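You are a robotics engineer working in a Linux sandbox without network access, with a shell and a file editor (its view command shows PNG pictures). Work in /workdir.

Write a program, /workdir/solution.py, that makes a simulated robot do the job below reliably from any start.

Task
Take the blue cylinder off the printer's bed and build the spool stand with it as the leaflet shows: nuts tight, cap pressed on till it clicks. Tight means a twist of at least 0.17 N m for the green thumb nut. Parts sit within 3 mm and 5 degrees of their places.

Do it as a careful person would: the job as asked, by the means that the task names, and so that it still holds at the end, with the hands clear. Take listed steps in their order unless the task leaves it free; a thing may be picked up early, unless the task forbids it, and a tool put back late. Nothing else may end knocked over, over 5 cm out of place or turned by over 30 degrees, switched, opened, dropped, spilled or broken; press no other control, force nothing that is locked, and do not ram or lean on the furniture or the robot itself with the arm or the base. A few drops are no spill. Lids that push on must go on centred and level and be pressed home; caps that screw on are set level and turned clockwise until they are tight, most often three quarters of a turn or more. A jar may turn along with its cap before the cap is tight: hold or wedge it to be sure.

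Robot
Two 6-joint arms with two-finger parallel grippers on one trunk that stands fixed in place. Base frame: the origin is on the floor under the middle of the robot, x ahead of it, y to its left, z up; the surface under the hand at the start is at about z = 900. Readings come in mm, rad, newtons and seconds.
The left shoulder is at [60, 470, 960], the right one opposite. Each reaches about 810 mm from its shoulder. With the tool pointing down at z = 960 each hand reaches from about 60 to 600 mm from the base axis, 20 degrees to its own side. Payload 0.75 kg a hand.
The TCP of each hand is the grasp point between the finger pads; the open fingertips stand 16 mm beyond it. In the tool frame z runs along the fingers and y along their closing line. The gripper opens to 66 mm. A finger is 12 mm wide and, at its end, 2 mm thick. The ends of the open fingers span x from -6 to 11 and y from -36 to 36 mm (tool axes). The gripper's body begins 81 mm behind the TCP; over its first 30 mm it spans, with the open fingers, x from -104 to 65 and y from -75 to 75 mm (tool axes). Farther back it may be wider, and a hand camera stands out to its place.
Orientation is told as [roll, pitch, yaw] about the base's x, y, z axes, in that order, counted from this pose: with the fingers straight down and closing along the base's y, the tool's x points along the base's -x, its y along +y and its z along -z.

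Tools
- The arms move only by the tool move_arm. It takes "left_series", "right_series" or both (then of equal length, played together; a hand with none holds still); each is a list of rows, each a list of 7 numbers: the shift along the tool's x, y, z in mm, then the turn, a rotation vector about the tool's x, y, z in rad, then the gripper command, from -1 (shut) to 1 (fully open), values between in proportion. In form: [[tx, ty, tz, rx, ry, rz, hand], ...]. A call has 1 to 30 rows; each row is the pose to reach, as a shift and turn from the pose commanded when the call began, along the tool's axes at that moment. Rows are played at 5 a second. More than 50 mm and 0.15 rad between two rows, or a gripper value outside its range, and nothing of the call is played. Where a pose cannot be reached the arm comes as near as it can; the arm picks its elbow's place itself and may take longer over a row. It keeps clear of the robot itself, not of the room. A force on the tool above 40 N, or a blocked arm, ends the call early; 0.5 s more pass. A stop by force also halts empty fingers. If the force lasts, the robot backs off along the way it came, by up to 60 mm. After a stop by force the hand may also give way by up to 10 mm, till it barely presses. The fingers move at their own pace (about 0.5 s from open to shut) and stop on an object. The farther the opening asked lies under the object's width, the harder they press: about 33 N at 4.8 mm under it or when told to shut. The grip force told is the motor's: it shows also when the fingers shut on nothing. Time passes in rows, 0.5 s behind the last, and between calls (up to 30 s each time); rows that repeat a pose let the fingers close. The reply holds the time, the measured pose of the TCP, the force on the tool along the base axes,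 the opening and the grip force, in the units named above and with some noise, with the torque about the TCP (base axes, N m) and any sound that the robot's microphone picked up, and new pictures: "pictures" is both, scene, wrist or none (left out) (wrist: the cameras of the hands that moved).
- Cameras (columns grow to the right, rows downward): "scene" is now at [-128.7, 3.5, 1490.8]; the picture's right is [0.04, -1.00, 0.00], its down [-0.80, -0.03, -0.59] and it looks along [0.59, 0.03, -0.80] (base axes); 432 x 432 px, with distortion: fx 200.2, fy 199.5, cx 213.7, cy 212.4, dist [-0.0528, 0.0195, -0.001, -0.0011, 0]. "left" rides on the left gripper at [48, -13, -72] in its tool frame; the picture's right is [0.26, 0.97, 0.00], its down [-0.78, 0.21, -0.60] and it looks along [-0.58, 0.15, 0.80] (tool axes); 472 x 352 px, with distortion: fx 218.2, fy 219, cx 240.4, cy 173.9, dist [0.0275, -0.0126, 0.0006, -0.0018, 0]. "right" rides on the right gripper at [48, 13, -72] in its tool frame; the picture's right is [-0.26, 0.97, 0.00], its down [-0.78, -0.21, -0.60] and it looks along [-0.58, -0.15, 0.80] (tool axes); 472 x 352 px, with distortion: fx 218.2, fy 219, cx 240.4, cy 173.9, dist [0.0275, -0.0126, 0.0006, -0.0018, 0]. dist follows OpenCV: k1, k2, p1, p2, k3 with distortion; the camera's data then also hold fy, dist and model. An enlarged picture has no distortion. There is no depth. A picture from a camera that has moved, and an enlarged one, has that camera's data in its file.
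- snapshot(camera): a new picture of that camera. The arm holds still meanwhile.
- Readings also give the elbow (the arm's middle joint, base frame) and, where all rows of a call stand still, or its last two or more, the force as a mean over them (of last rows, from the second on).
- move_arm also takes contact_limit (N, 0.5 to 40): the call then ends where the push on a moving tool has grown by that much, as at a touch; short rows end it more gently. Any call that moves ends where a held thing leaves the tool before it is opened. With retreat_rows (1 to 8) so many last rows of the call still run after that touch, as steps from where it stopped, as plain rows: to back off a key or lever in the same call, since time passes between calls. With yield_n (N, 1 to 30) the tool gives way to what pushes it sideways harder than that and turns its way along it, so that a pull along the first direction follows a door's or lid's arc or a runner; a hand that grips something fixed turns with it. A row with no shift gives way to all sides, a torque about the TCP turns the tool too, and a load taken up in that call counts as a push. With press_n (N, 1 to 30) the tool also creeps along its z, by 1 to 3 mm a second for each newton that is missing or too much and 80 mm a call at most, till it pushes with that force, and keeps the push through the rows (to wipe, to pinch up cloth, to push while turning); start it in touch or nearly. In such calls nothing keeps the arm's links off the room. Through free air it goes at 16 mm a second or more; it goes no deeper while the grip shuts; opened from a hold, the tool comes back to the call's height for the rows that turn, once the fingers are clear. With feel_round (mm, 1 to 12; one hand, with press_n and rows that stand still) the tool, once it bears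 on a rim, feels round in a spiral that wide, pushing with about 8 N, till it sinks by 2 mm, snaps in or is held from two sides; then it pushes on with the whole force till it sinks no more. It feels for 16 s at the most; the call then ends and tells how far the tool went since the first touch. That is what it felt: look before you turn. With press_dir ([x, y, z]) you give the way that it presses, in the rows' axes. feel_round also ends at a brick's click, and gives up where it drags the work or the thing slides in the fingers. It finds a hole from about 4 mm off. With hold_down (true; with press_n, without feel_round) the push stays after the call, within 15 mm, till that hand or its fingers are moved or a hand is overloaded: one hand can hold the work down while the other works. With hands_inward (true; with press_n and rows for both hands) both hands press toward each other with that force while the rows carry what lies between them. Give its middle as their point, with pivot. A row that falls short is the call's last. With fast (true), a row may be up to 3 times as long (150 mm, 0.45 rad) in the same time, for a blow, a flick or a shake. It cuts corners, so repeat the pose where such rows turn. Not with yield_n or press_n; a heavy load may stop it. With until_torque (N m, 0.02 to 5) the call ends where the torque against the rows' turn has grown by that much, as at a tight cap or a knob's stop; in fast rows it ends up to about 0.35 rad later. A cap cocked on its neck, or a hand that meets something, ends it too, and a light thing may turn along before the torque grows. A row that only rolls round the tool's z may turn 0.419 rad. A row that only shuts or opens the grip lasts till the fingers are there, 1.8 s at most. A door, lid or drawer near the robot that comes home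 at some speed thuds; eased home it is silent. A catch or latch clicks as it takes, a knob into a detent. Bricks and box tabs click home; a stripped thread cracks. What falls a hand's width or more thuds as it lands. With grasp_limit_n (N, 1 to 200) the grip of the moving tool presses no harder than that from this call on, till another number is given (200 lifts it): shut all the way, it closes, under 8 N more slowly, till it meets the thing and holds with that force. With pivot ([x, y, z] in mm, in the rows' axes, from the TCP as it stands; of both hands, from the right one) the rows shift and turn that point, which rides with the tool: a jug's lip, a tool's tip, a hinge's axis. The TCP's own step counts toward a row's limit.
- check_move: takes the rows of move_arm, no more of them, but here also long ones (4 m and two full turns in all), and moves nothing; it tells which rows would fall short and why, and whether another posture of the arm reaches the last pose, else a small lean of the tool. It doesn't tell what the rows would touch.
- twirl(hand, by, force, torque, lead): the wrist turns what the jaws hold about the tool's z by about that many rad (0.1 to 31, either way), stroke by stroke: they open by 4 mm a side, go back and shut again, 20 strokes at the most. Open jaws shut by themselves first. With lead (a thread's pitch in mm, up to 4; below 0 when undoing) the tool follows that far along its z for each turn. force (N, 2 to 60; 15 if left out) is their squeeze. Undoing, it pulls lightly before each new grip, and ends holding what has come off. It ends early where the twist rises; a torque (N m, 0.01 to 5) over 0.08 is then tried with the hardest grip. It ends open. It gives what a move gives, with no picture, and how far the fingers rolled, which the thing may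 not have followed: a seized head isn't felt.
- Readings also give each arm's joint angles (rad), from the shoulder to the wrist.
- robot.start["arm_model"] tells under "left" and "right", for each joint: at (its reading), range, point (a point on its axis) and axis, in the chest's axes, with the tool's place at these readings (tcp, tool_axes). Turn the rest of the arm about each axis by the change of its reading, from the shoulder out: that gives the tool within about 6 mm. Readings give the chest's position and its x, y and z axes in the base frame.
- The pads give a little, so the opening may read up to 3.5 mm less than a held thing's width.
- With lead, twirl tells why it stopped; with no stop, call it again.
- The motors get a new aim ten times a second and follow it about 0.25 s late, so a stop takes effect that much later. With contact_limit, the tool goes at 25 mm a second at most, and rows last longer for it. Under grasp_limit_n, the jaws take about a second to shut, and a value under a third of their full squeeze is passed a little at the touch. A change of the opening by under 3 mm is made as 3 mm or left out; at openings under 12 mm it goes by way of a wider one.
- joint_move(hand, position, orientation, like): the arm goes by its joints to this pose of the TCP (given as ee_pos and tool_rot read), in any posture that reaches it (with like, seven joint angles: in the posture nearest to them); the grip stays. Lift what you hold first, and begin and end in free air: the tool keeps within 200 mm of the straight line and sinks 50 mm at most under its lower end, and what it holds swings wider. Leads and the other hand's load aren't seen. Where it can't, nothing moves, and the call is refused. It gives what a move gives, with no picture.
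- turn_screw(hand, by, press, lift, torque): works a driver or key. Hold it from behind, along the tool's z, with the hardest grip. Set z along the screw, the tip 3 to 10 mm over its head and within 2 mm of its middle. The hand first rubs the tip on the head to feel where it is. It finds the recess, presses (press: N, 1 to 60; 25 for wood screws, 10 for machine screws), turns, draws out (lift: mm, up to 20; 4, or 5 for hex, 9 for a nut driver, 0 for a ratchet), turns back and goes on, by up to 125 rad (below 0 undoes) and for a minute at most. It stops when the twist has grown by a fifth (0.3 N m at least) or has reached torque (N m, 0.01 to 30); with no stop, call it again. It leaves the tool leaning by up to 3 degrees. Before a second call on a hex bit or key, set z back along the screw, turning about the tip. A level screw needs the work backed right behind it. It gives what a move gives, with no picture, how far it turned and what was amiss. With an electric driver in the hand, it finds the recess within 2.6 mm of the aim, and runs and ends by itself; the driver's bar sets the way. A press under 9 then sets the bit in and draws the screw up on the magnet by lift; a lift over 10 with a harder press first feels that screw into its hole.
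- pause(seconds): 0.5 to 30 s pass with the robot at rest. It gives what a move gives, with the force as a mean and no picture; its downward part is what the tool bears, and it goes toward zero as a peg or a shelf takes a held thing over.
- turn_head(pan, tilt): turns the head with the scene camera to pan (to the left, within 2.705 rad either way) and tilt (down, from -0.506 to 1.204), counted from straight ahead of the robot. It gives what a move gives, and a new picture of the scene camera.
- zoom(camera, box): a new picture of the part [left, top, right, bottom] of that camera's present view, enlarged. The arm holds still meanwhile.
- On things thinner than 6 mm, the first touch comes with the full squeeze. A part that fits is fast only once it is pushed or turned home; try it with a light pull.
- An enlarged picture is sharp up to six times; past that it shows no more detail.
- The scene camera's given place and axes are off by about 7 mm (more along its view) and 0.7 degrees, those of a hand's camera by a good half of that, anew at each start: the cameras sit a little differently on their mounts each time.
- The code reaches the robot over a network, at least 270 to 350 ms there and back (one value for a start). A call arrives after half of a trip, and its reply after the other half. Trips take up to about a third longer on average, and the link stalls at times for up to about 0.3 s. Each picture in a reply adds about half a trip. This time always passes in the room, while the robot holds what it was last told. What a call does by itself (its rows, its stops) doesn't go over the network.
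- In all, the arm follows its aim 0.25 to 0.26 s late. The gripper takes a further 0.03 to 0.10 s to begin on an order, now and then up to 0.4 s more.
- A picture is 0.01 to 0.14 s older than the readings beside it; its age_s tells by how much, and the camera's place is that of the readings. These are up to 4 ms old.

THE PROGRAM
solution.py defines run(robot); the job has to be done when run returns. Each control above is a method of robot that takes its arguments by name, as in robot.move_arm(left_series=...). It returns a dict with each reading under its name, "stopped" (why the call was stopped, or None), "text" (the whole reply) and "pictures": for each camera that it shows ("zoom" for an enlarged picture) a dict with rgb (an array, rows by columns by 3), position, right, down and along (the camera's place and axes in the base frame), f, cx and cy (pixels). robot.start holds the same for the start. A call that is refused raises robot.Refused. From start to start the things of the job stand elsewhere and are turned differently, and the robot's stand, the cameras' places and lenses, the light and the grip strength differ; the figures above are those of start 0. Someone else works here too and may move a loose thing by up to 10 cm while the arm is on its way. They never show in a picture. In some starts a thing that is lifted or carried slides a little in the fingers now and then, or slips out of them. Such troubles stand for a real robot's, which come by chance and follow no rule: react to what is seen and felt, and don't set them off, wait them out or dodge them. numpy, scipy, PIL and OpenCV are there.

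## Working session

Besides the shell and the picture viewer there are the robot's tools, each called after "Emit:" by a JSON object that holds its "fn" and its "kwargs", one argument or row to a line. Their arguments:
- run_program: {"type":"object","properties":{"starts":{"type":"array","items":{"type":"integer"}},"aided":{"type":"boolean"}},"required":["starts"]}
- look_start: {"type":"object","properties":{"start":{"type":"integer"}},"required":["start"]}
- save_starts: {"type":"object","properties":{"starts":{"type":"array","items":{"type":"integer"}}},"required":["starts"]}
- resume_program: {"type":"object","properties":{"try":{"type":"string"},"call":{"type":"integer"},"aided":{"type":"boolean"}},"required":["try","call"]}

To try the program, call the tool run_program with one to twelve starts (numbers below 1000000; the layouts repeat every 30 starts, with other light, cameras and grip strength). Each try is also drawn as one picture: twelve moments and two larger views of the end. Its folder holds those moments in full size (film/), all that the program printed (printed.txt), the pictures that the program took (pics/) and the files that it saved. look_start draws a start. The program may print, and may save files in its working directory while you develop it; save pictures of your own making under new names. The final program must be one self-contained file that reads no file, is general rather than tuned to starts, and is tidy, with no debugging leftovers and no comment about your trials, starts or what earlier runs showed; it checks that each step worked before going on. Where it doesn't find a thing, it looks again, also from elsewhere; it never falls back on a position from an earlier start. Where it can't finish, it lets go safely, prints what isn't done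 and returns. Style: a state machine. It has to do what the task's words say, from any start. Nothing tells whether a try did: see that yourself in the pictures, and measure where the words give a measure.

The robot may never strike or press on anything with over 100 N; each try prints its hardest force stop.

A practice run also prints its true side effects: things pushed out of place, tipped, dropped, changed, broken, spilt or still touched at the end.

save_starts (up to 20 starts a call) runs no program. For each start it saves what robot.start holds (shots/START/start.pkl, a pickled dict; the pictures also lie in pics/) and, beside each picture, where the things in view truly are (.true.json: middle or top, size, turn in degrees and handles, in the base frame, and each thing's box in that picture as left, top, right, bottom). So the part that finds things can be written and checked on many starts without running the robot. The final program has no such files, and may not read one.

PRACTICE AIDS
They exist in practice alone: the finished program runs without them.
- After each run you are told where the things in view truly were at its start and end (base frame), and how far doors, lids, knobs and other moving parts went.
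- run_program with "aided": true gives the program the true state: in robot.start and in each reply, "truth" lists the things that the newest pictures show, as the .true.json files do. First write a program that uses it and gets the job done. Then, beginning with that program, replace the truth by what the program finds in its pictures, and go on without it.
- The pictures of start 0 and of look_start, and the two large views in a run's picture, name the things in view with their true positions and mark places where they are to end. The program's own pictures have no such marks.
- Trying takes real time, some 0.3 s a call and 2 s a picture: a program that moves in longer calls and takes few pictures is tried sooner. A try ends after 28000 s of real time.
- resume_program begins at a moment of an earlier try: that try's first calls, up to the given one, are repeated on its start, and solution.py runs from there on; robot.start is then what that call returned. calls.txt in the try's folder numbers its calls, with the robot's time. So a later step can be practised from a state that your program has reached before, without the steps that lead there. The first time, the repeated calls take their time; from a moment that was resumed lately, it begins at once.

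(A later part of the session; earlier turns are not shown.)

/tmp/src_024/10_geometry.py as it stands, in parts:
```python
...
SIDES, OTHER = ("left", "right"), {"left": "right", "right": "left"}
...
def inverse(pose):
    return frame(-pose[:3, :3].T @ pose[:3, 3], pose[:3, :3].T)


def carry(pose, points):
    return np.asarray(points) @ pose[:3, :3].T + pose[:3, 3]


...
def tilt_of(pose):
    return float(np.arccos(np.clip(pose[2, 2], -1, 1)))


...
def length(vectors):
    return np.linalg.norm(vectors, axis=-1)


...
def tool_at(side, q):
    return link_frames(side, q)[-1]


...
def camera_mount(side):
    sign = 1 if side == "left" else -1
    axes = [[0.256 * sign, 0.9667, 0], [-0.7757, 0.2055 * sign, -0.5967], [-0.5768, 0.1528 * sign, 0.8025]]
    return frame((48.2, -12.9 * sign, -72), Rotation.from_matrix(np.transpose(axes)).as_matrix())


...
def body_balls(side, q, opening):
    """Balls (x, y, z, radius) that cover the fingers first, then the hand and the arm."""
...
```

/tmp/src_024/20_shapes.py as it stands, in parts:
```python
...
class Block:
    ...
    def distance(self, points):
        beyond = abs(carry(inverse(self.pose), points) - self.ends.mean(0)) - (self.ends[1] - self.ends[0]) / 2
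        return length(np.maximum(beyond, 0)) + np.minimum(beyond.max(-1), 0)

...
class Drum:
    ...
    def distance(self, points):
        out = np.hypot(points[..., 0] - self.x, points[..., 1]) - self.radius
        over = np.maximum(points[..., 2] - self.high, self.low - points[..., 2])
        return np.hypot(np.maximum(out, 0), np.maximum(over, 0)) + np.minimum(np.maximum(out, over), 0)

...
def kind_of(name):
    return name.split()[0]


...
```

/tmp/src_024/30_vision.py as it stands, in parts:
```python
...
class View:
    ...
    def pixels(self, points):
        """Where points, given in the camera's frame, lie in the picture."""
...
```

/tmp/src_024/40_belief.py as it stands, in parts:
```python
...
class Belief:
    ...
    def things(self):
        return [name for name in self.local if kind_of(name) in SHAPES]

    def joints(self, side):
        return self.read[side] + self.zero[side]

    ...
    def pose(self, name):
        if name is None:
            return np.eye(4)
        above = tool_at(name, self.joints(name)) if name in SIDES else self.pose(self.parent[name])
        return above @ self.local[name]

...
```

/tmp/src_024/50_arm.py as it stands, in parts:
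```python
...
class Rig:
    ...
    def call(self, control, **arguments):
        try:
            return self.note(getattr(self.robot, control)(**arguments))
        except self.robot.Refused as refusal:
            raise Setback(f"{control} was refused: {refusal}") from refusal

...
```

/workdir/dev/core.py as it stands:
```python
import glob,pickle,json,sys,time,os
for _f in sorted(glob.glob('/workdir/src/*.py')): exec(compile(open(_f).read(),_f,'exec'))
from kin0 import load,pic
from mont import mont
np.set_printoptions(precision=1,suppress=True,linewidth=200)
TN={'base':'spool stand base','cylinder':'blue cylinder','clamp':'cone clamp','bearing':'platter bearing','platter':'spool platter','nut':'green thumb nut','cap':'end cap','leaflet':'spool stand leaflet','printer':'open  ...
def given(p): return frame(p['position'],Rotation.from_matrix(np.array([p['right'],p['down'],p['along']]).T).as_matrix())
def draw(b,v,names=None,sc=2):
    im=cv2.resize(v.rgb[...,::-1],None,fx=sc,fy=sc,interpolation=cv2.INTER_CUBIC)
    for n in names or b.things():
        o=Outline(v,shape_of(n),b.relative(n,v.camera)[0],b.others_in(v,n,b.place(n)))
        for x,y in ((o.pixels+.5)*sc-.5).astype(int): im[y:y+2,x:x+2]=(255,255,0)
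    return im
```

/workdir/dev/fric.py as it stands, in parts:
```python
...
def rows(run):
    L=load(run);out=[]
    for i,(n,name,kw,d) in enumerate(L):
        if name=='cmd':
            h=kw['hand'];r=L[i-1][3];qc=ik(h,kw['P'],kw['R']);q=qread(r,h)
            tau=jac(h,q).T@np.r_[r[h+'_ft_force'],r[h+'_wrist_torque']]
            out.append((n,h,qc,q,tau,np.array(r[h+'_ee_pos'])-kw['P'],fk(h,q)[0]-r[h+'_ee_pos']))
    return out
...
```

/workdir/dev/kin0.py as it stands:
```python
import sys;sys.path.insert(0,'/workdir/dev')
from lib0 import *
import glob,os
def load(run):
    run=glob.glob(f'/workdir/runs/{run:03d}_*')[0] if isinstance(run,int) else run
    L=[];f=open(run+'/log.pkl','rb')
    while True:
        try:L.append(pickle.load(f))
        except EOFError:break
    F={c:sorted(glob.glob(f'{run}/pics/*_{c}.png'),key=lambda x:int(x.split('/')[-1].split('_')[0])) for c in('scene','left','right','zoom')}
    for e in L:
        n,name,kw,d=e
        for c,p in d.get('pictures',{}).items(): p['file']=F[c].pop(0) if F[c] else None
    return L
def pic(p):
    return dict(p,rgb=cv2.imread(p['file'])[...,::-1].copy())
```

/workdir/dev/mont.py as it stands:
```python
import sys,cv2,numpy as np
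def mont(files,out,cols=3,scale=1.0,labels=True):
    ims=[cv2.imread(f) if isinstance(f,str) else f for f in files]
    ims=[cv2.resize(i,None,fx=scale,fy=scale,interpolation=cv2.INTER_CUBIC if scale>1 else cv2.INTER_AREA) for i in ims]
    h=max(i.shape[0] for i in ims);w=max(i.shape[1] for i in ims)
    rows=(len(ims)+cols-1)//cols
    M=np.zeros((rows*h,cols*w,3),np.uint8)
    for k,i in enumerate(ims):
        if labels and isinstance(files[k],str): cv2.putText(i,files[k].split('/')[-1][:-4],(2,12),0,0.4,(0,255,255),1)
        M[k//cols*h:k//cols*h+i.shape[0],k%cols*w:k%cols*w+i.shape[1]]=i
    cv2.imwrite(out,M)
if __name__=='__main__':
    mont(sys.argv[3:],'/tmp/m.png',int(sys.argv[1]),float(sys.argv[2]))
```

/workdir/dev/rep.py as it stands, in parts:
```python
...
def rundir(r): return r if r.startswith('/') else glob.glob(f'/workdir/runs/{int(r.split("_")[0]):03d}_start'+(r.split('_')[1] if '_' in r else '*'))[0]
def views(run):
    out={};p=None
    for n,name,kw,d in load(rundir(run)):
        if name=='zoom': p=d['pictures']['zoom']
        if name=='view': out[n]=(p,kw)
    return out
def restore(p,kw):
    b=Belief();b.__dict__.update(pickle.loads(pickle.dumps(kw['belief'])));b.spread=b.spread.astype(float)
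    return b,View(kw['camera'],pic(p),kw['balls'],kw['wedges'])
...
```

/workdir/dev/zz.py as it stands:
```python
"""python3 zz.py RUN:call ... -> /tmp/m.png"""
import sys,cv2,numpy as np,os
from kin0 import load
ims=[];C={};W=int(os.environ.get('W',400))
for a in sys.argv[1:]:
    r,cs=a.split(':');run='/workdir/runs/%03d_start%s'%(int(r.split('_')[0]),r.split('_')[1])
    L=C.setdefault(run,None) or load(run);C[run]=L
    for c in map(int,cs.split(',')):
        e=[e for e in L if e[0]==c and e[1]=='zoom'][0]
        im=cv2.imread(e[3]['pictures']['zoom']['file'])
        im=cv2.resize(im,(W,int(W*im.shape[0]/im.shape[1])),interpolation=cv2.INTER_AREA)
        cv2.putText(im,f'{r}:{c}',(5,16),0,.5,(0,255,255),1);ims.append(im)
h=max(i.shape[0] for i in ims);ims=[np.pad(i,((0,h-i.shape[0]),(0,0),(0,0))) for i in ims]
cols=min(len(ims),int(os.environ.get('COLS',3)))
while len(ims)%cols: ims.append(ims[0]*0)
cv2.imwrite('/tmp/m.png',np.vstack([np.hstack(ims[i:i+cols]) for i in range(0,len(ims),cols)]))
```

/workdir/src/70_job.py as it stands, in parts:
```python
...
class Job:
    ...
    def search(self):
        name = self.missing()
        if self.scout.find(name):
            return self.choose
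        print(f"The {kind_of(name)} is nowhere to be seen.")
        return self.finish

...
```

```bash
cd /workdir && awk '$1>=262 && $1<=380' runs/024_start42/trace.txt | grep -E "STATE|  gap|twist|SETB|TEXT" | cut -c1-130; awk '$1>=358 && $1<=372' runs/024_start42/trace.txt | grep -E " go | grip" | cut -c1-150;  awk '$1>=255 && $1<=285' runs/024_start42/trace.txt | grep -E " go " | cut -c1-150 | head -24
```

```text
 265  593.0   gap 4.07 -6.1 [(931.0, -13.0), (958.0, 31.0)]
 292  657.2   gap 2.29 6.9 [(931.0, -14.0), (956.0, 74.0)]
 319  718.9   gap 0.68 5.3 [(931.0, -16.0), (954.0, 160.0)]
 319  718.9 STATE tighten second nut tight  real1460
 322  724.5   twist 0.08
 324  726.3   gap 0.17 6.2 [(931.0, -16.0), (954.0, 160.0)]
 325  729.2   twist 0.07
 327  731.5   gap 0.02 -2.5 [(931.0, -17.0), (954.0, 121.0)]
 328  734.6   twist 0.19
 330  736.4   gap -0.05 3.2 [(931.0, -16.0), (954.0, 82.0)]
 332  740.7   twist 0.18
 334  742.9   gap -0.18 -4.9 [(931.0, -16.0), (954.0, 44.0)]
 335  746.2   twist 0.32
 337  748.2   gap -0.15 -4.0 [(931.0, -16.0), (953.0, 0.0)]
 340  753.8   twist 0.29
 342  756.0   gap -0.02 -1.3 [(931.0, -15.0), (953.0, -41.0)]
 344  760.4   twist 0.53
 346  762.2   gap -0.22 -5.4 [(931.0, -14.0), (953.0, -45.0)]
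 349  767.9   twist 0.47
 351  770.2   gap -0.22 0.5 [(931.0, -13.0), (953.0, -68.0)]
 354  775.9   twist 0.58
 356  778.0   gap -0.16 -1.9 [(931.0, -11.0), (953.0, -68.0)]
 359  783.4   twist 0.54
 361  785.9   gap -0.28 2.3 [(931.0, -9.0), (953.0, -77.0)]
 364  791.6   twist 0.48
 366  793.7   gap -0.20 2.9 [(931.0, -7.0), (953.0, -75.0)]
 369  799.1 SETBACK the fingers have lost the nut
 369  799.1 STATE recover second nut tight  real1709
 377  819.2 STATE choose second nut tight  real1729
 377  819.2 STATE check second nut tight  real1729
 378  819.2 SETBACK the part is not on the stand
 378  819.2 STATE recover second nut tight  real1731
 378  819.2 STATE choose second nut tight  real1731
 378  819.2 STATE search second nut tight  real1731
 358  781.2   go r [480.3 -12.2 963.6] miss[ 0.  -3.7 -1.5] dq[-4 -2  5 -7  9  0] F[-14 -17   4] Tz0.46 o38.9
 359  783.4   go r [477.6 -11.9 963.6] miss[-2.3 -5.3  1.1] dq[ -6 -14  13  -2  18 -21] F[ 4 -4  4] Tz0.49 o22.1
 360  785.9   go r [480.7 -12.3 963.2] miss[-0.2 -0.3 -3.2] dq[ 0  5 -1 -1  3 -3] F[-7 -5  1] Tz-0.04 o38.1
 362  787.9   go r [483.5  -8.  963.2] miss[-0.6 -2.8 -2.9] dq[-2 -3 12 -6  3 -1] F[-17 -16  -1] Tz-0.01 o38.6
 363  789.2   go r [483.5  -8.  963.2] miss[-0.  -2.3 -2.8] dq[-2  1  4 -7  5  0] F[-21 -20  -1] Tz0.01 o39.5
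 364  791.6   go r [480.7  -8.2 963.2] miss[-1.3 -5.9 -0.1] dq[ -6 -13  15 -11  11 -16] F[ 4 -2  2] Tz0.44 o21.0
 365  793.7   go r [482.7  -8.4 963. ] miss[ 0.2 -1.2 -2.6] dq[-2 -2 12  2 -7 -8] F[-13  -9  -1] Tz-0.12 o37.8
 367  795.6   go r [485.6  -2.6 963.1] miss[-0.3 -5.7 -1.9] dq[ -6 -18  35  -4  -8 -13] F[-17 -20   0] Tz0.07 o38.6
 368  796.8   go r [485.6  -2.6 963.1] miss[ 0.3 -5.1 -1.9] dq[-6 -9 18 -7  2 -7] F[-17 -21   1] Tz0.1 o38.9
 369  799.1   go r [483.   -2.5 963.1] miss[-3.9 -4.3 -0.4] dq[ -2 -16  25   9   3 -14] F[ 2 -2  4] Tz-0.12 o0.0
 370  800.5   grip r 10.0 -> 10.1 0.4
 371  802.6   go r [462.6 -37.2 998.2] miss[-2.8 -0.6  0.5] dq[ 1 -7  9  6  2 -5] F[ 9  9 -1] Tz-0.15 o10.1
 372  804.1   grip l 10.0 -> 9.5 0.1
 255  570.5   go r [474.5 -15.2 969.3] miss[ 0.2 -0.6 -1.3] dq[ -4   2   1  17   2 -18] F[14 14  0] Tz0.07 o23.8
 256  573.1   go r [478.4 -15.8 969.3] miss[-0.8 -0.  -1.7] dq[ 1 -3 11  2 -6 -7] F[-16 -10  -2] Tz-0.14 o37.8
 257  575.8   go r [474.5 -15.2 969.3] miss[-0.1 -0.4 -2.1] dq[-1  1  7  9 -9 -8] F[15 15 -3] Tz0.04 o23.2
 258  578.1   go r [478.4 -15.8 969.3] miss[ 0.  -0.4 -0.8] dq[ 0 -2  6  0 -4 -1] F[-15 -10  -2] Tz-0.16 o37.2
 259  580.8   go r [474.5 -15.2 969.3] miss[-0.1 -0.5 -1.5] dq[-1  0  5  9 -5 -9] F[14 14 -1] Tz0.06 o23.5
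 260  583.0   go r [478.4 -15.8 969.3] miss[-0.1  0.6 -1.2] dq[ 1  0  4  0 -5 -1] F[-14 -10  -2] Tz-0.17 o37.5
 261  585.8   go r [474.5 -15.2 969.3] miss[ 0.2 -0.1 -1.6] dq[-1  3 -1  3  2 -4] F[15 14 -2] Tz0.06 o23.8
 262  588.1   go r [478.4 -15.8 969.3] miss[ 0.2 -0.8 -1.3] dq[-1 -1  4 -2 -1 -7] F[-14 -10  -1] Tz-0.14 o37.8
 263  590.8   go r [474.5 -15.2 969.3] miss[-0.7 -1.  -1.4] dq[ -2  -1   5  11   2 -15] F[12 12  1] Tz0.03 o23.8
 264  593.0   go r [478.4 -15.8 969.3] miss[-0.3  0.2 -2. ] dq[ 0  1  5  2 -3 -4] F[-14 -10  -2] Tz-0.18 o37.8
 266  596.3   go r [474.4 -16.  967.3] miss[ 0.2  0.2 -0.2] dq[ -2   1   0  15   0 -20] F[16 16 -3] Tz0.04 o23.2
 267  598.5   go r [478.3 -16.5 967.3] miss[-1.   0.4 -1.5] dq[  1  -5  15   3 -10 -10] F[-13  -9  -2] Tz-0.1 o37.2
 268  601.2   go r [474.5 -16.  967.3] miss[-0.4 -0.2 -1.8] dq[-1  2  2  7  1 -7] F[15 14  0] Tz0.08 o23.5
 269  603.5   go r [478.3 -16.5 967.3] miss[-0.2  0.9 -1.7] dq[ 2  0  6 -2 -8  0] F[-14 -10  -2] Tz-0.16 o37.5
 270  606.1   go r [474.5 -16.  967.3] miss[-0.3 -0.2 -1.8] dq[ -2   2   3  14  -1 -17] F[15 15  0] Tz0.03 o23.8
 271  608.4   go r [478.3 -16.5 967.3] miss[-0.4 -0.3 -1.3] dq[  0  -6  16   3 -10 -11] F[-14  -9  -2] Tz-0.13 o37.8
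 272  611.0   go r [474.5 -16.  967.3] miss[-0.5 -0.6 -2.1] dq[ 0  0  6  5 -4 -4] F[16 14  0] Tz0.02 o23.5
 273  613.1   go r [478.3 -16.5 967.3] miss[-0.4  0.7 -2. ] dq[ 1  4  0  3  0 -6] F[-14  -9  -1] Tz-0.16 o37.5
 274  615.8   go r [474.5 -16.  967.3] miss[-0.3 -0.2 -2.2] dq[0 3 1 3 1 2] F[16 16 -2] Tz0.08 o23.2
 275  617.8   go r [478.3 -16.5 967.3] miss[-0.8  0.4 -1.6] dq[  2  -7  17  -1 -13  -8] F[-14  -9  -2] Tz-0.2 o37.2
 276  620.4   go r [474.5 -16.  967.3] miss[-0.5 -0.6 -1.9] dq[-1  1  4  7 -1 -7] F[16 16 -2] Tz0.07 o23.5
 277  622.5   go r [478.3 -16.5 967.3] miss[-0.7 -0.2 -1.7] dq[  1  -9  22   2 -15 -13] F[-15  -9  -3] Tz-0.19 o37.5
 278  625.2   go r [474.5 -16.  967.3] miss[-0.3 -0.5 -1.9] dq[-1  1  5  5 -4 -7] F[15 16 -2] Tz0.02 o23.8
 279  627.5   go r [478.3 -16.5 967.3] miss[-1.5  0.2 -1. ] dq[  2 -10  21   0 -13  -9] F[-14  -9  -2] Tz-0.14 o37.5
```

```bash
cd /workdir && cat dev/track.py | head -20; cd dev; python3 - <<'E'
from kin0 import load
import numpy as np
for r in('42','50','38','17'):
    last=None;out=[]
    for n,name,kw,d in load(f'/workdir/runs/024_start{r}'):
        if name=='state': st=kw['state']
        for t in d.get('truth') or []:
            if t['name']=='spool stand base':
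                p=np.array([*t['centre'][:2],t['yaw']])
                if last is None or abs(p-last).max()>=3: out.append(f"{n}{st if n else ''}:{p.astype(int)}");last=p
    print(r,*out)
E
grep -E "STATE (spin|steady)" ../runs/024_start{42,50,38,33}/trace.txt -h | cut -c1-120
```

```text
"""python3 dev/track.py RUNDIR namepart [from to]"""
import pickle,sys
def entries(run):
    f=open(f'/workdir/runs/{run}/log.pkl','rb')
    while True:
        try: yield pickle.load(f)
        except EOFError: return
if __name__=='__main__':
    a,b=(map(int,sys.argv[3:5]) if len(sys.argv)>3 else (0,9999));last=None
    r='%03d_start%s'%(int(sys.argv[1].split('_')[0]),sys.argv[1].split('_')[1])
    for n,name,kw,d in entries(r):
        k=[(*map(int,t['centre']),int(t['yaw']),t.get('tilt')) for t in d.get('truth',[]) or [] if sys.argv[2] in t['name']]
        if k and k!=last:
            if a<=n<=b: print(n,*k,end='; ')
            last=k
    print()
42 0:[422 -20   1] 164tighten:[419 -15  -2] 169tighten:[418 -11  -5] 171tighten:[417  -7  -8] 173tighten:[415  -1 -12] 293spin:[412  -3 -15] 349tighten:[415  -1 -13] 358tighten:[416   2 -11] 364tighten:[421   7  -7] 369tighten:[426  15  -1]
50 0:[397 143 -80] 289tighten:[396 140 -80] 302tighten:[392 138 -83] 306tighten:[389 136 -86] 314tighten:[386 135 -89]
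38 0:[445  70 -88] 260tighten:[447  68 -85]
17 0:[510  60 -85] 161tighten:[507  61 -83]
 101  183.6 STATE steady first nut tight  real296
 108  205.8 STATE spin first nut tight right nut b cost6.9 lean0.70 h18 hd10 sw2.25 real332
 182  404.4 STATE steady first nut tight  real860
 189  425.7 STATE spin first nut tight left nut b cost9.1 lean0.55 h19 hd18 sw2.25 real882
 230  506.5 STATE steady second nut tight  real992
 237  527.2 STATE spin second nut tight right nut a cost13.6 lean0.80 h17 hd14 sw0.90 real1014
 113  216.3 STATE steady first nut tight  real349
 120  237.7 STATE spin first nut tight left nut a cost6.0 lean0.40 h19 hd10 sw2.55 real385
 206  482.0 STATE steady second nut tight  real924
 213  502.8 STATE spin second nut tight right nut b cost8.4 lean0.97 h16 hd12 sw1.65 real946
 108  195.7 STATE steady first nut tight  real323
 115  215.1 STATE spin first nut tight left nut b cost6.3 lean0.40 h19 hd8 sw2.25 real361
 204  441.3 STATE steady second nut tight  real872
 211  461.5 STATE spin second nut tight right nut a cost7.4 lean0.80 h17 hd14 sw1.95 real895
 102  182.3 STATE steady first nut tight  real274
 109  200.7 STATE spin first nut tight left nut b cost7.9 lean0.80 h17 hd12 sw1.80 real304
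 193  419.6 STATE steady first nut tight  real861
 200  439.5 STATE spin first nut tight left nut b cost10.5 lean0.80 h17 hd12 sw1.80 real884
 250  522.7 STATE steady second nut tight  real1000
 257  540.9 STATE spin second nut tight right nut a cost6.6 lean0.40 h19 hd24 sw2.25 real1019
```

View /workdir/runs/024_start42/film.png

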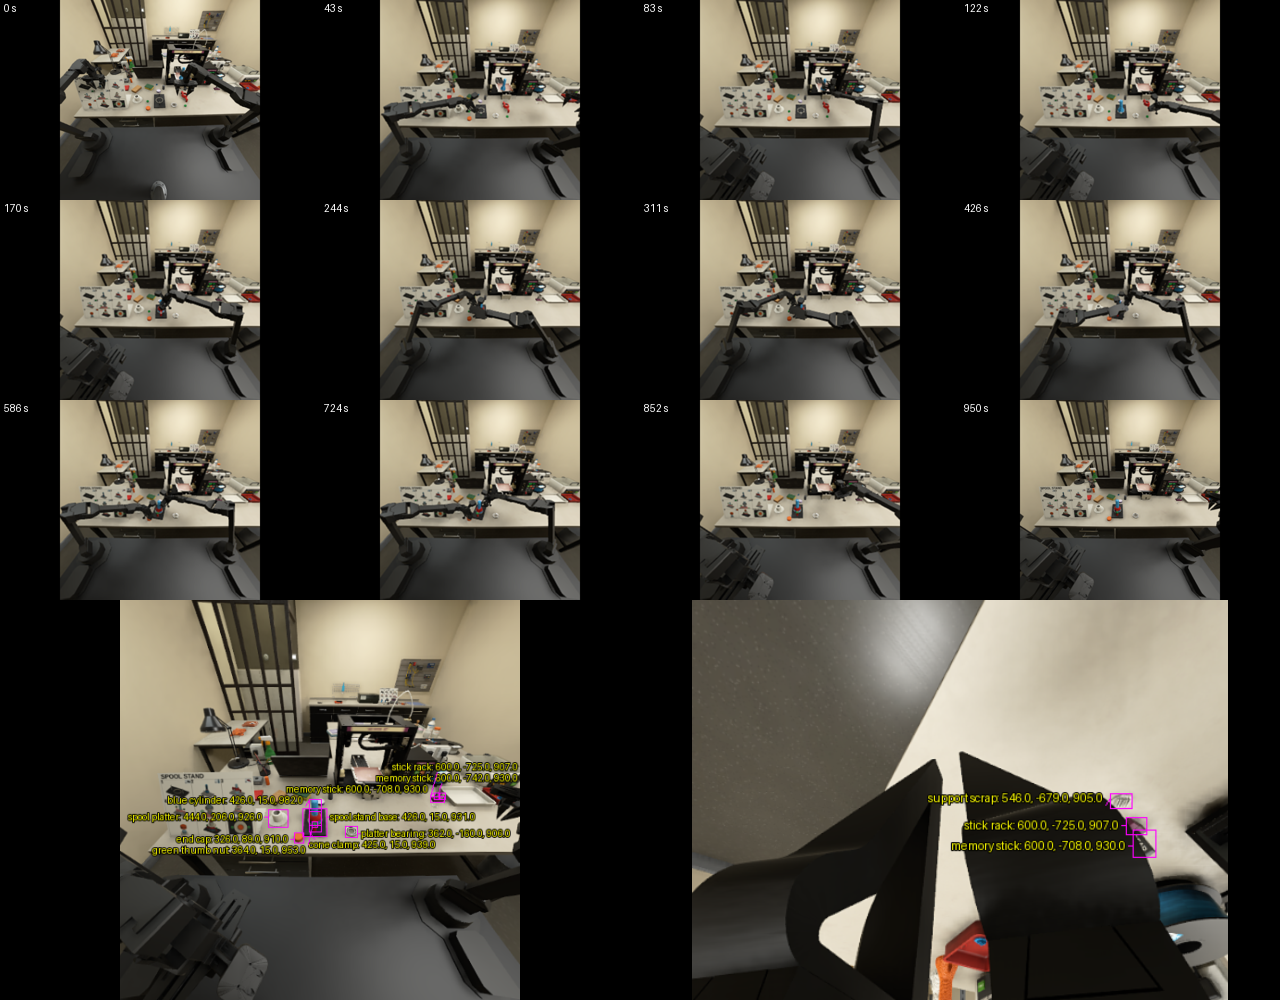

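```bash
cd /workdir && awk '$1>=176 && $1<=184' runs/024_start33/trace.txt | grep -E " go |TEXT|gap" | cut -c1-140; echo; awk '/STATE press/{f=1} f' runs/024_start37/trace.txt | grep -E "STATE| go |TEXT|capgap" | cut -c1-140; echo; awk '$1>=57 && $1<=70' runs/024_start50/trace.txt | grep -E "STATE|clamp|SETB|grip" | cut -c1-110; grep -h -A14 "STATE inspect" runs/02[024]_start*/trace.txt | grep capgap | awk '{printf "%s/%s%s ", $4,$6,$9}'
```

```text
 176  385.4   gap -0.12 5.9 [(931.0, 92.0), (953.0, 78.0)]
 177  387.3   go l [403.  -52.1 963. ] miss[-3.5 -2.4  1.1] dq[-7  1 -5 -2  5  2] F[-13  18   3] Tz-0.26 o36.6
 178  388.8   go l [403.  -52.1 963.1] miss[-3.4 -2.   1.4] dq[-6 -3  1 -3 -1  4] F[  2 -16   2] Tz0.0 o37.6
 179  391.6   go l [405.4 -49.1 963.1] miss[0.4 0.7 1.5] dq[ 2 -1 -6  1 12 -8] F[-12  10   3] Tz0.1 o23.8
 180  394.1   go l [402.8 -52.7 963.1] miss[-4.7 -2.8  1.4] dq[-7 -3 -1 -8  0 12] F[-12  17   1] Tz-0.23 o37.3
 181  394.1   gap -0.05 -7.1 [(931.0, 92.0), (953.0, 50.0)]
 182  396.0   go l [403.1 -52.7 963.1] miss[-5.  -3.3  1.3] dq[-11  -1   1   9   1  -5] F[-6 -6 12] Tz-0.03 o37.3
 183  397.2   go l [403.1 -52.7 963.1] miss[-4.4 -3.8  1.7] dq[ -8   3 -13  -9   6  14] F[-7  2  8] Tz0.04 o37.0
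 184  399.4    TEXT stopped in row 6 (left hand): the force on the tool passed its limit at 40 N (the readings are from after the stop)

 359  826.7 STATE press cap pressed on  real1588
 360  830.0   go l [ 464.4   20.9 1109.1] miss[ 1.   1.1 -0.8] dq[ 2 -1  4  1 -3  3] F[-11  14  -8] Tz-0.01 o65.4
 361  830.0   capgap 0.14 tilt 0.018 clicked False [(1048.0, 0)]
 362  833.0   go l [ 465.2   20.1 1080. ] miss[-0.7  0.   1. ] dq[-1 -4  5 -1 -4 -3] F[ 12 -13   5] Tz-0.01 o0.0
 363  836.1    TEXT heard: snap
 363  836.1   go l [ 465.2   20.1 1073.1] miss[-1.   0.5  2.2] dq[-1 -2 -5  1 10 -3] F[ 1 -3  9] Tz0.07 o0.0
 364  838.0   go l [ 465.2   20.1 1108.1] miss[-0.2  0.3 -1.1] dq[ 0  3 -4  2  7 -2] F[-12  12  -9] Tz-0.02 o0.0
 365  840.1 STATE inspect cap pressed on left cap cost1.5 lean0.70 h16 hd0 sw0.00 real1603
 366  840.1   capgap 0.18 tilt 0.022 clicked True [(1048.0, 0)]
 366  840.1 STATE choose cap pressed on  real1604
 366  840.1 STATE finish cap pressed on  real1604
 367  845.7   go l [ -74.1  176.9 1092.5] miss[-0.7 -1.5 -0.6] dq[-1  3 -2  1 -4  4] F[-4 -9  4] Tz-0.01 o66.0

  57  120.3   see r clamp ok q0.78 s0.48 c27 e[ 1.1 -1.  -0. ] tilt0/0
  59  123.0   see r clamp ok q0.84 s0.42 c31 e[ 0.8 -1.1 -0.1] tilt0/0
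  61  126.4   grip r 0 -> 17.8 31.7
  63  128.5   see r clamp NO q0.54 s0.25 c37 e[-9.1 -1.9 17.6] tilt0/14
  63  128.5   see r clamp NO q0.51 s0.24 c34 e[-9.1 -1.9 17.6] tilt0/14
  63  128.5   see r clamp NO q0.38 s0.38 c34 e[-9.2 -5.2 -3.4] tilt20/14
  63  128.5   see r clamp NO q0.40 s0.19 c43 e[-9.5 -5.9 38.5] tilt20/14
  63  128.5   see r clamp NO q0.23 s0.38 c38 e[ -9.9 -15.5 -22. ] tilt40/14
  63  128.5   see r clamp NO q0.01 s0.18 c30 e[-10.5 -16.9  56.7] tilt40/14
  63  128.5   see r clamp NO q0.21 s0.31 c24 e[-11.1 -31.6 -35.9] tilt60/14
  63  128.5   see r clamp NO q0.42 s0.24 c54 e[-11.9 -33.4  70. ] tilt60/14
  63  128.5   see r clamp NO q0.44 s0.23 c40 e[-9.1 -1.9 17.6] tilt0/14
  63  128.5 STATE bring clamp on the studs  real189
  64  134.2 STATE fit clamp on the studs  real197
  66  134.2   see r clamp ok q0.61 s0.27 c29 e[-3.4 -2.5  2.3] tilt13/15
  66  134.2   see s clamp NO q0.53 s0.69 c33 e[-3.4 -2.5  2.3] tilt13/15
  66  134.2   see r clamp ok q0.87 s0.21 c30 e[-3.4 -2.5  2.3] tilt13/15
  66  134.2   see s clamp ok q0.86 s0.69 c33 e[-3.4 -2.5  2.3] tilt13/15
  66  134.2 SETBACK the part and the stand are far out of line
  66  134.2 STATE recover clamp on the studs  real203
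  66  134.2 STATE choose clamp on the studs  real203
  66  134.2 STATE bring clamp on the studs  real203
  68  138.8 STATE fit clamp on the studs  real209
  70  138.8   see r clamp ok q0.76 s0.28 c48 e[ 1.5 -1.  -0. ] tilt1/1
  70  138.8   see s clamp ok q0.84 s0.73 c33 e[ 1.  -1.  -0.1] tilt1/1
-0.88/0.019[(1046.0, -0.49/0.020[(1046.0, -0.17/0.005[(1046.0, -0.86/0.012[(1046.0, -0.10/0.015[(1046.0, -1.13/0.010[(1046.0, -0.17/0.008[(1046.0, -0.64/0.002[(1046.0, -0.62/0.006[(1046.0, -1.08/0.015[(1046.0, -0.85/0.002[(1046.0, -0.41/0.005[(1046.0, -0.87/0.007[(1046.0, -1.35/0.025[(1046.0, -0.54/0.004[(1046.0, -0.63/0.003[(1046.0, 0.18/0.022[(1048.0, -0.65/0.015[(1046.0, -1.14/0.006[(1046.0, -0.75/0.018[(1046.0, -1.04/0.005[(1046.0, -0.82/0.016[(1046.0, -0.78/0.003[(1046.0, 
```

```bash
cd /workdir && python3 - <<'E'
import glob,re
for f in sorted(glob.glob('runs/02[234]_start*/trace.txt')):
    L=open(f).read().split('\n');out=[];st=''
    for l in L:
        if 'STATE' in l:
            st=l.split()[3]
            if st in('press','inspect'): out.append('|')
        if 'snap' in l: out.append('SNAP@'+st)
        if 'capgap' in l: w=l.split();out.append(f"[{w[3]} t{float(w[5]):.2f} {w[8][4:6]}]")
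        if st=='press' and ' go ' in l and l.endswith('o0.0'):
            F=int(re.search(r'F\[(.*?)\]',l)[1].split()[2])
            if F>7: out.append(f'F{F}')
    if out: print(f[6:8]+'_'+f.split('start')[1].split('/')[0],*out)
E
grep -c . /dev/null; awk '$1>=165 && $1<=184' runs/024_start33/trace.txt | grep -E "see . (nut|base)" | cut -c1-100 | tail -4; cd dev;  W=400 python3 zz.py 24_33:181 24_17:278 24_42:361
```

```text
22_11 | [0.30 t0.02 48] [0.55 t0.04 48] [0.39 t0.03 47] SNAP@press F10 | [-0.88 t0.02 46]
22_15 | [1.11 t0.00 48] F8 [1.16 t0.01 48] [0.60 t0.07 47] SNAP@press F8 | [-0.49 t0.02 46]
22_16 | [1.06 t0.00 48] F8 [1.21 t0.01 48] [0.83 t0.01 47] SNAP@press F11 | [-0.17 t0.01 46]
22_17 | [0.20 t0.01 48] [0.98 t0.01 48] SNAP@press | [-0.86 t0.01 46]
22_18 | [1.29 t0.02 48] F15 [1.02 t0.02 47] SNAP@press | [-0.10 t0.01 46]
22_19 | [-0.00 t0.01 48] F15 [-0.20 t0.02 47] F8 [0.48 t0.12 48] F8 [0.38 t0.03 48] [0.00 t0.03 47] SNAP@press | [-1.13 t0.01 46]
22_2 | [0.79 t0.01 48] F16 [0.93 t0.01 47] SNAP@press F8 | [-0.17 t0.01 46]
22_22 | [0.57 t0.00 48] [0.69 t0.00 48] [0.13 t0.05 47] SNAP@press F10 | [-0.64 t0.00 46]
22_23 | [1.23 t0.01 48] [1.18 t0.01 48] SNAP@press F10 | [-0.62 t0.01 46]
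22_24 | [-0.14 t0.01 48] [0.50 t0.02 48] [0.20 t0.05 47] SNAP@press F18 | [-1.08 t0.01 46]
22_4 | [0.85 t0.00 48] [0.74 t0.01 48] [0.20 t0.02 47] SNAP@press F18 | [-0.85 t0.00 46]
22_6 | [0.94 t0.00 48] F8 [1.03 t0.00 48] [0.67 t0.01 47] SNAP@press F11 | [-0.41 t0.01 46]
23_20 | [0.82 t0.00 48] [0.67 t0.00 48] [0.50 t0.01 47] SNAP@press F23 | [-0.79 t0.00 46]
23_28 | [1.07 t0.01 48] F14 [0.86 t0.03 47] SNAP@press | [0.15 t0.01 46]
23_3 | [0.81 t0.00 48] F8 F8 [1.04 t0.00 48] SNAP@press | [-0.22 t0.00 46]
23_7 | [1.11 t0.01 48] F8 [1.16 t0.01 48] SNAP@press F9 | [-0.03 t0.02 46]
24_17 | [0.48 t0.01 48] F8 [0.97 t0.02 48] SNAP@press F9 | [-0.87 t0.01 46]
24_31 | [0.19 t0.02 48] [0.23 t0.03 48] [0.05 t0.03 47] SNAP@press F13 | [-1.35 t0.03 46]
24_33 | [0.67 t0.01 48] F9 F8 [0.88 t0.00 48] [0.65 t0.01 47] SNAP@press F12 | [-0.54 t0.00 46]
24_35 | [0.59 t0.01 48] F9 [0.72 t0.01 48] [0.53 t0.02 47] SNAP@press F12 | [-0.63 t0.00 46]
24_37 | [0.14 t0.02 48] SNAP@press F9 | [0.18 t0.02 48]
24_38 | [0.54 t0.02 48] [0.67 t0.02 48] [0.23 t0.01 47] SNAP@press F17 | [-0.65 t0.01 46]
24_39 | [0.34 t0.01 48] F8 [0.49 t0.01 48] [0.14 t0.03 47] SNAP@press | [-1.14 t0.01 46]
24_40 | [0.69 t0.00 48] F16 [0.46 t0.02 47] SNAP@press | [-0.75 t0.02 46]
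24_43 | [0.48 t0.00 48] F10 [0.60 t0.00 48] SNAP@press F14 | [-1.04 t0.01 46]
24_44 | [0.45 t0.02 48] F11 [1.10 t0.04 48] SNAP@press | [-0.82 t0.02 46]
24_50 | [0.54 t0.00 48] [0.66 t0.00 48] [0.50 t0.00 47] SNAP@press F13 | [-0.78 t0.00 46]
0
 176  385.4   see l base ok q0.82 s0.23 c26 e[-5.2  4.6  0.4] tilt0/0
 176  385.4   see l nut b ok q0.77 s0.85 c24 e[-5.6  4.9  0.4] tilt1/0
 181  394.1   see l base ok q0.83 s0.22 c25 e[-5.8  4.8  0.4] tilt0/0
 181  394.1   see l nut b ok q0.71 s0.89 c20 e[-6.4  4.9  0.4] tilt1/0
```

View /tmp/m.png

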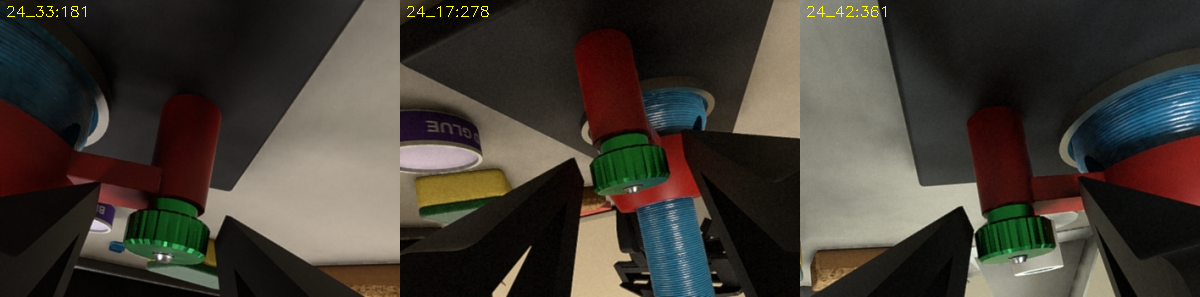

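```bash
cd /workdir/dev && cat > strokes.py <<'E'
"""per nut: elbow angle and the miss after the back strokes over time"""
from core import *
for r in sys.argv[1:]:
    r='%03d_start%s'%(int(r.split('_')[0]),r.split('_')[1]);rows=[];st=''
    def flush():
        if len(rows)>4:
            R=np.array(rows);parts=np.array_split(R,5)
            print(r[2:3]+r[9:],f'lean{lean:.1f} sw{sw:.1f} q2={R[:,0].mean():.2f}',*[p[:,1:4].mean(0) for p in parts],'max',length(R[:,1:3]).max().round(1),R[:,3].min().round(1),'F',int(max(Fs)))
        rows.clear();Fs.clear()
    Fs=[]
    for n,name,kw,d in load('/workdir/runs/'+r):
        if name=='state':
            st=kw['state']
            if st=='spin': lean=np.pi-tilt_of(kw['plan']['grip']);sw=kw['plan']['sweep'];side=kw['plan']['side']
            if st in('choose','recover'): flush()
        if st in('spin','tighten'):
            if name=='move_arm': Fs.append(length(d[side+'_ft_force']))
            if name=='cmd' and kw['free']: rows.append([kw['goal'][2],*(tool_at(kw['side'],kw['read'])-tool_at(kw['side'],kw['goal']))[:3,3]])
E
python3 strokes.py 24_{17,31,33,35,37,38,39,40,42,43,44,50} | sed 's/  */ /g'
```

```text
417 lean0.5 sw1.9 q2=1.34 [ 0.2 0.1 -0.2] [ 0.1 -0.2 -0. ] [-0. 0.1 -0. ] [ 0.1 -0.1 -0.1] [ 0.3 -0.5 -0.2] max 2.6 -1.9 F 18
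417 lean0.9 sw1.6 q2=0.90 [ 0.4 0.1 -0.4] [ 0.2 0.4 -0.1] [ 0.7 0.1 -0.2] [ 0.3 0.3 -0.4] [ 0.3 -0.5 -0.8] max 1.4 -1.5 F 22
431 lean0.4 sw2.4 q2=1.50 [ 0.2 0. -0.1] [ 0. -0.1 0. ] [-0. -0.1 0.2] [ 0.1 -0.1 0. ] [ 0.5 -0.6 -0.4] max 2.7 -1.2 F 15
431 lean0.5 sw1.9 q2=0.95 [-0.6 -0.2 0. ] [-0.6 -0. 0.3] [-0.8 -0. 0.5] [-0.4 -0.1 0.1] [ 0.1 -0.1 -0.4] max 2.5 -1.6 F 21
433 lean0.8 sw1.8 q2=0.95 [-0. -0.2 0.1] [-0. 0. -0.1] [-0.8 -0.6 0.8] [-3. -2.4 1. ] [-4.4 -3. 1.2] max 7.8 -0.9 F 25
433 lean0.8 sw1.8 q2=1.16 [-5. -3. 0.3] [-1.9 -1.6 1.8] [-1. -1.1 0.9] [-0.6 -0. 0.7] [ 1.5 -1. -1.3] max 7.6 -1.9 F 19
433 lean0.4 sw2.2 q2=1.33 [-0.2 0.2 -0.1] [ 0.1 0.1 -0. ] [0. 0.1 0.1] [0. 0. 0.] [-0.1 -0.1 -0.6] max 2.3 -3.5 F 16
435 lean0.7 sw2.2 q2=1.40 [ 0.1 -0. 0.1] [-0.1 -0.1 -0. ] [-0.2 -0.3 0.4] [-0.4 -0.5 0.6] [ 0.5 -0.2 -0.9] max 2.5 -3.1 F 21
435 lean0.4 sw2.2 q2=1.10 [-0.2 -0.3 -0. ] [ 0.1 -0. -0. ] [-0.2 0.2 -0.1] [-0.2 0.1 -0.2] [ 0.2 -0.8 -0.1] max 2.0 -1.9 F 19
437 lean0.8 sw2.1 q2=1.00 [ 0.4 -0.8 -0.2] [ 0.2 -0.8 -0.2] [ 0. -0.4 0.1] [-0.1 -0.3 -0.5] [ 0.1 -1. -0.9] max 2.8 -1.8 F 19
437 lean0.5 sw1.9 q2=1.30 [-0.3 -0.3 0.1] [0.2 0.1 0.1] [ 0.2 0. -0. ] [-0. -0.1 0.2] [ 0.4 -0.9 -0.7] max 3.2 -2.1 F 16
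438 lean0.4 sw2.2 q2=1.49 [-0.2 -0.1 -0.5] [-0. 0.1 0.3] [ 0.1 -0.2 0.1] [-0.1 -0. -0. ] [ 0.4 -1.1 -0.7] max 3.8 -1.5 F 18
438 lean0.8 sw1.9 q2=0.96 [ 1.2 0. -0.6] [ 0.9 0.3 -0.8] [ 1.1 0.2 -0.9] [ 0.5 0.3 -0.5] [ 0.3 -0.8 -0.4] max 3.2 -1.7 F 22
439 lean0.5 sw2.7 q2=1.44 [0. 0.1 0.1] [-0.1 -0.1 0.2] [-0. 0. -0.] [ 0.2 0.3 -0.2] [ 0.7 -0.6 -0.8] max 3.4 -2.9 F 18
439 lean0.4 sw1.9 q2=1.02 [ 0.2 -0.2 -0.4] [-0.2 -0. -0. ] [-0.2 -0.3 -0.3] [-0.1 0.1 -0. ] [ 1. 0.1 -0. ] max 2.8 -1.2 F 17
440 lean0.5 sw2.1 q2=0.99 [-0.3 -0.2 0. ] [-0.1 -0. 0.3] [-0. 0. 0.5] [-0.1 0.1 0.6] [ 0.6 -0.3 0.3] max 2.4 -0.9 F 19
440 lean0.5 sw2.1 q2=1.41 [0.1 0.1 0.1] [-0.1 -0. -0. ] [ 0.1 -0.2 -0.3] [-0.2 -0. 0.1] [ 0.8 -0.1 -0.5] max 3.2 -1.6 F 16
442 lean0.7 sw2.2 q2=1.51 [ 0.1 -0.2 -0.5] [-0.2 -0.2 -0.6] [0.5 0. 0.8] [ 1.2 -1.9 1.3] [ 2. -3.1 0.7] max 7.2 -2.0 F 27
442 lean0.5 sw2.2 q2=1.30 [-0.5 -0.1 -0.5] [-0.2 0.1 -0.4] [-0.3 -0.1 -1.1] [ 0.8 -1.1 2.3] [ 1.6 -0.9 1.6] max 2.0 -1.8 F 18
442 lean0.8 sw0.9 q2=0.84 [-0.4 0.2 -1.4] [-1.1 0.3 -1.3] [-1.9 -0.4 0.3] [-1.6 -0.9 -0.3] [-0.3 -2.5 -2. ] max 5.8 -3.2 F 29
443 lean0.5 sw2.1 q2=1.00 [-0.1 -0.3 -1.1] [-0.2 -0.2 -1.7] [ 0.3 0.5 -1.2] [-0.1 -0.1 -0.6] [ 1.2 -0.8 -0.8] max 4.7 -2.7 F 20
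443 lean0.4 sw2.2 q2=1.50 [-0. -0.3 -0.3] [-0. 0.2 0.2] [ 0.1 -0.1 -0.3] [0.1 0. 0.3] [ 0.2 -0.3 -0.8] max 3.2 -3.9 F 15
444 lean0.5 sw2.4 q2=1.12 [ 0.1 -0.5 0.1] [ 0.3 -0.1 0. ] [-0.1 0.1 0.1] [-0.1 -0.1 0.4] [ 0.5 -0.5 -0.9] max 4.9 -2.5 F 19
444 lean0.4 sw2.1 q2=1.14 [ 0.1 0. -0.6] [-0.3 -0.1 0. ] [ 0.1 0.2 -0.2] [-0.2 0.2 -0.1] [ 0.6 -0.2 -0.5] max 1.8 -2.7 F 17
450 lean0.4 sw2.5 q2=1.80 [ 0.4 -0.3 0.3] [0.1 0.2 0.1] [-0.4 -0.1 -0.1] [ 0.2 -0.1 -0.1] [ 0.8 -0.3 -0.9] max 3.5 -1.6 F 12
450 lean1.0 sw1.6 q2=0.99 [ 0.3 -0.4 1. ] [-0.1 0.1 0.9] [-0.1 -0.3 0.5] [ 0. 0.2 -0.2] [ 0.5 -0.2 -0.2] max 1.8 -1.5 F 31
```

```bash
cd /workdir/dev && cat > gaps.py <<'E'
"""python3 gaps.py RUN call... : nearest model distances of the working hand at logged views"""
from rep import *
V=views(sys.argv[1])
for n in map(int,sys.argv[2:]):
    b,v=restore(*V[n]);side=kind_of(v.camera);B=body_balls(side,b.joints(side),37.6);O=body_balls(OTHER[side],b.joints(OTHER[side]),0)
    D=cdist(B[:,:3],O[:,:3])-B[:,3:]-O[:,3];i,k=np.unravel_index(D.argmin(),D.shape)
    loc=lambda s,p:carry(inverse(b.pose(s)),p[:3]).astype(int)
    out=[f'other {D.min():.0f}{loc(side,B[i])}{loc(OTHER[side],O[k])}']
    for m in b.things():
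        d=b.distance(m,B[:,:3])-B[:,3]
        if d.min()<25 and 'nut' not in m: out.append(f'{m} {d.min():.0f}{loc(side,B[d.argmin()])}')
    print(n,np.round(b.read[side],2).tolist(),*out,'top',loc(side,carry(b.pose('cylinder'),(0,0,133))))
E
python3 gaps.py 24_33 $(grep "  gap " ../runs/024_start33/trace.txt | awk '$1<225{print $1}' | sed -n '2p;4p;6p;8p;10p;12p;14p;16p'); awk '$1>=184 && $1<=184' ../runs/024_start33/trace.txt | tail -1; python3 - <<'E'
from core import *
for n,name,kw,d in load('/workdir/runs/024_start33'):
    if name=='move_arm' and n in(104,105,140,141,160,161,174,175,177,178,179,180,182,183,184): print(n,d['left_ft_force'],d['right_ft_force'],d['right_ee_pos'],d['left_opening'])
E
ls ../runs/024_start33/film
```

```text
110 [-1.18, 0.75, 0.92, 0.7, 1.13, -1.31] other 55[-12 -59 -96][-12  59 -96] base 12[  3 -19  12] clamp 9[  3 -19  12] cylinder 15[  3 -19  12] top [-64 -62 -44]
136 [-1.18, 0.76, 0.91, 0.71, 1.13, -1.31] other 53[-13 -59 -96][-12  59 -96] base 13[ 3 19 12] clamp 6[  2 -19  11] cylinder 14[  5 -21   3] top [-66 -61 -47]
152 [-1.17, 0.69, 1.05, 0.7, 0.98, -1.25] other 65[-13 -59 -97][-12  59 -96] base 11[ 2 19 11] clamp 5[  2 -19  11] cylinder 12[ -3 -19  11] top [-73 -58 -41]
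158 [-1.17, 0.68, 1.06, 0.7, 0.97, -1.25] other 66[-13 -60 -97][-12  59 -96] base 11[ 2 19 11] clamp 4[  3 -19  11] cylinder 12[ -2 -19  11] top [-75 -57 -40]
166 [-1.17, 0.69, 1.06, 0.7, 0.97, -1.25] other 66[-12 -60 -96][-12  59 -96] base 10[ 2 19 11] clamp 4[  2 -19  11] cylinder 12[ -3 -19  11] top [-76 -57 -40]
176 [-1.17, 0.68, 1.06, 0.7, 0.97, -1.25] other 67[-13 -60 -97][-12  59 -96] base 10[ 2 19 11] clamp 3[  3 -19  11] cylinder 12[ -2 -19  11] top [-76 -57 -40]
198 [-0.97, 0.37, 1.5, -0.07, 0.43, 0.0] other 113[ -3 -19  12][-12  59 -96] top [-102  -29   22]
206 [-1.17, 0.68, 1.07, 0.7, 0.97, -1.25] other 67[-12 -60 -97][-12  59 -96] base 9[-2 19 11] clamp 2[  3 -19  11] cylinder 12[ -2 -19  11] top [-78 -56 -40]
 184  399.4 STATE recover first nut tight  real843
104 [6.0, -8.6, -0.4] [2.1, 1.3, 4.8] [460.3, -187.0, 934.1] 36.6
105 [5.3, -6.8, -0.6] [8.0, 6.0, 22.2] [459.8, -188.0, 930.7] 36.6
140 [-5.9, 15.7, -2.5] [1.7, 3.0, 18.6] [459.5, -188.3, 930.8] 38.0
141 [-11.1, 9.7, 1.9] [1.8, 3.5, 18.1] [459.5, -188.3, 930.7] 23.8
160 [5.7, -15.2, 0.8] [1.2, 1.9, 19.1] [459.4, -188.4, 930.7] 37.6
161 [-7.9, 10.4, 2.8] [0.5, 2.7, 17.7] [459.4, -188.4, 930.7] 24.1
174 [-1.4, -1.5, 0.1] [-0.4, 1.8, 20.1] [459.7, -189.0, 930.4] 23.4
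175 [-9.6, 15.1, 1.2] [0.9, 2.6, 17.9] [459.6, -188.9, 930.5] 37.3
177 [-12.8, 18.1, 2.8] [1.9, 3.1, 17.6] [459.6, -188.9, 930.4] 36.6
178 [1.5, -15.8, 2.5] [1.3, 1.9, 18.2] [459.6, -188.9, 930.5] 37.6
179 [-11.9, 10.4, 3.3] [1.7, 1.2, 18.4] [459.6, -188.9, 930.5] 23.8
180 [-11.8, 16.9, 1.4] [3.1, 2.5, 18.0] [459.6, -189.0, 930.5] 37.3
182 [-6.0, -5.8, 11.8] [2.5, 2.6, 17.1] [459.7, -189.0, 930.4] 37.3
183 [-7.1, 2.5, 7.8] [2.1, 1.4, 17.6] [459.7, -189.0, 930.4] 37.0
184 [-3.8, 10.4, -4.2] [-0.1, 0.6, 0.0] [459.0, -187.9, 930.9] 23.1
00_0s.png
01_44s.png
02_70s.png
03_110s.png
04_159s.png
05_201s.png
06_288s.png
07_363s.png
08_499s.png
09_703s.png
10_788s.png
11_899s.png
```

```bash
cd /workdir/dev && cat > tips.py <<'E'
from rep import *
ims=[]
for a in sys.argv[1:]:
    r,n=a.split(':');V=views(r);L=load(rundir(r))
    if not n: n=[m for m,name,kw,_ in L if name=='state' and kw['state']=='tighten'][0]
    n=int(n);b,v=restore(*V[n]);side=kind_of(v.camera)
    o=[d[side+'_opening'] for m,name,kw,d in L if name=='move_arm' and m<n][-1]
    T=inverse(b.local[v.camera]);im=np.uint8(255*(v.rgb[...,::-1]/255)**.55).copy()
    for s in(-1,1):
        P=np.array([(-24,o/2,-45),(-6,o/2,16),(6,o/2,16),(24,o/2,-45),(6,o/2,16),(6,o/2+2.5,16),(24,o/2+20,-45)])*(1,s,1)
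        cv2.polylines(im,[np.int32(v.pixels(carry(T,P)))],False,(0,255,255),1)
    print(a,(b.local[v.camera]-camera_mount(side))[:3,3])
    cv2.putText(im,a,(2,14),0,.5,(0,255,255));ims.append(cv2.resize(im[100:],None,fx=.85,fy=.85,interpolation=cv2.INTER_AREA))
mont(ims,'/tmp/m.png',3)
E
python3 tips.py 24_33:181 24_17:278 24_42:361 24_50: 24_38: 24_35:
```

```text
24_33:181 [ 2.6  0.2 -2.6]
24_17:278 [-4.8 -2.   2.5]
24_42:361 [3.4 5.5 0.5]
24_50: [-0.2 -0.7 -2.5]
24_38: [-0.1 -5.1 -4.4]
24_35: [ 8.3  0.3 -5.6]
```

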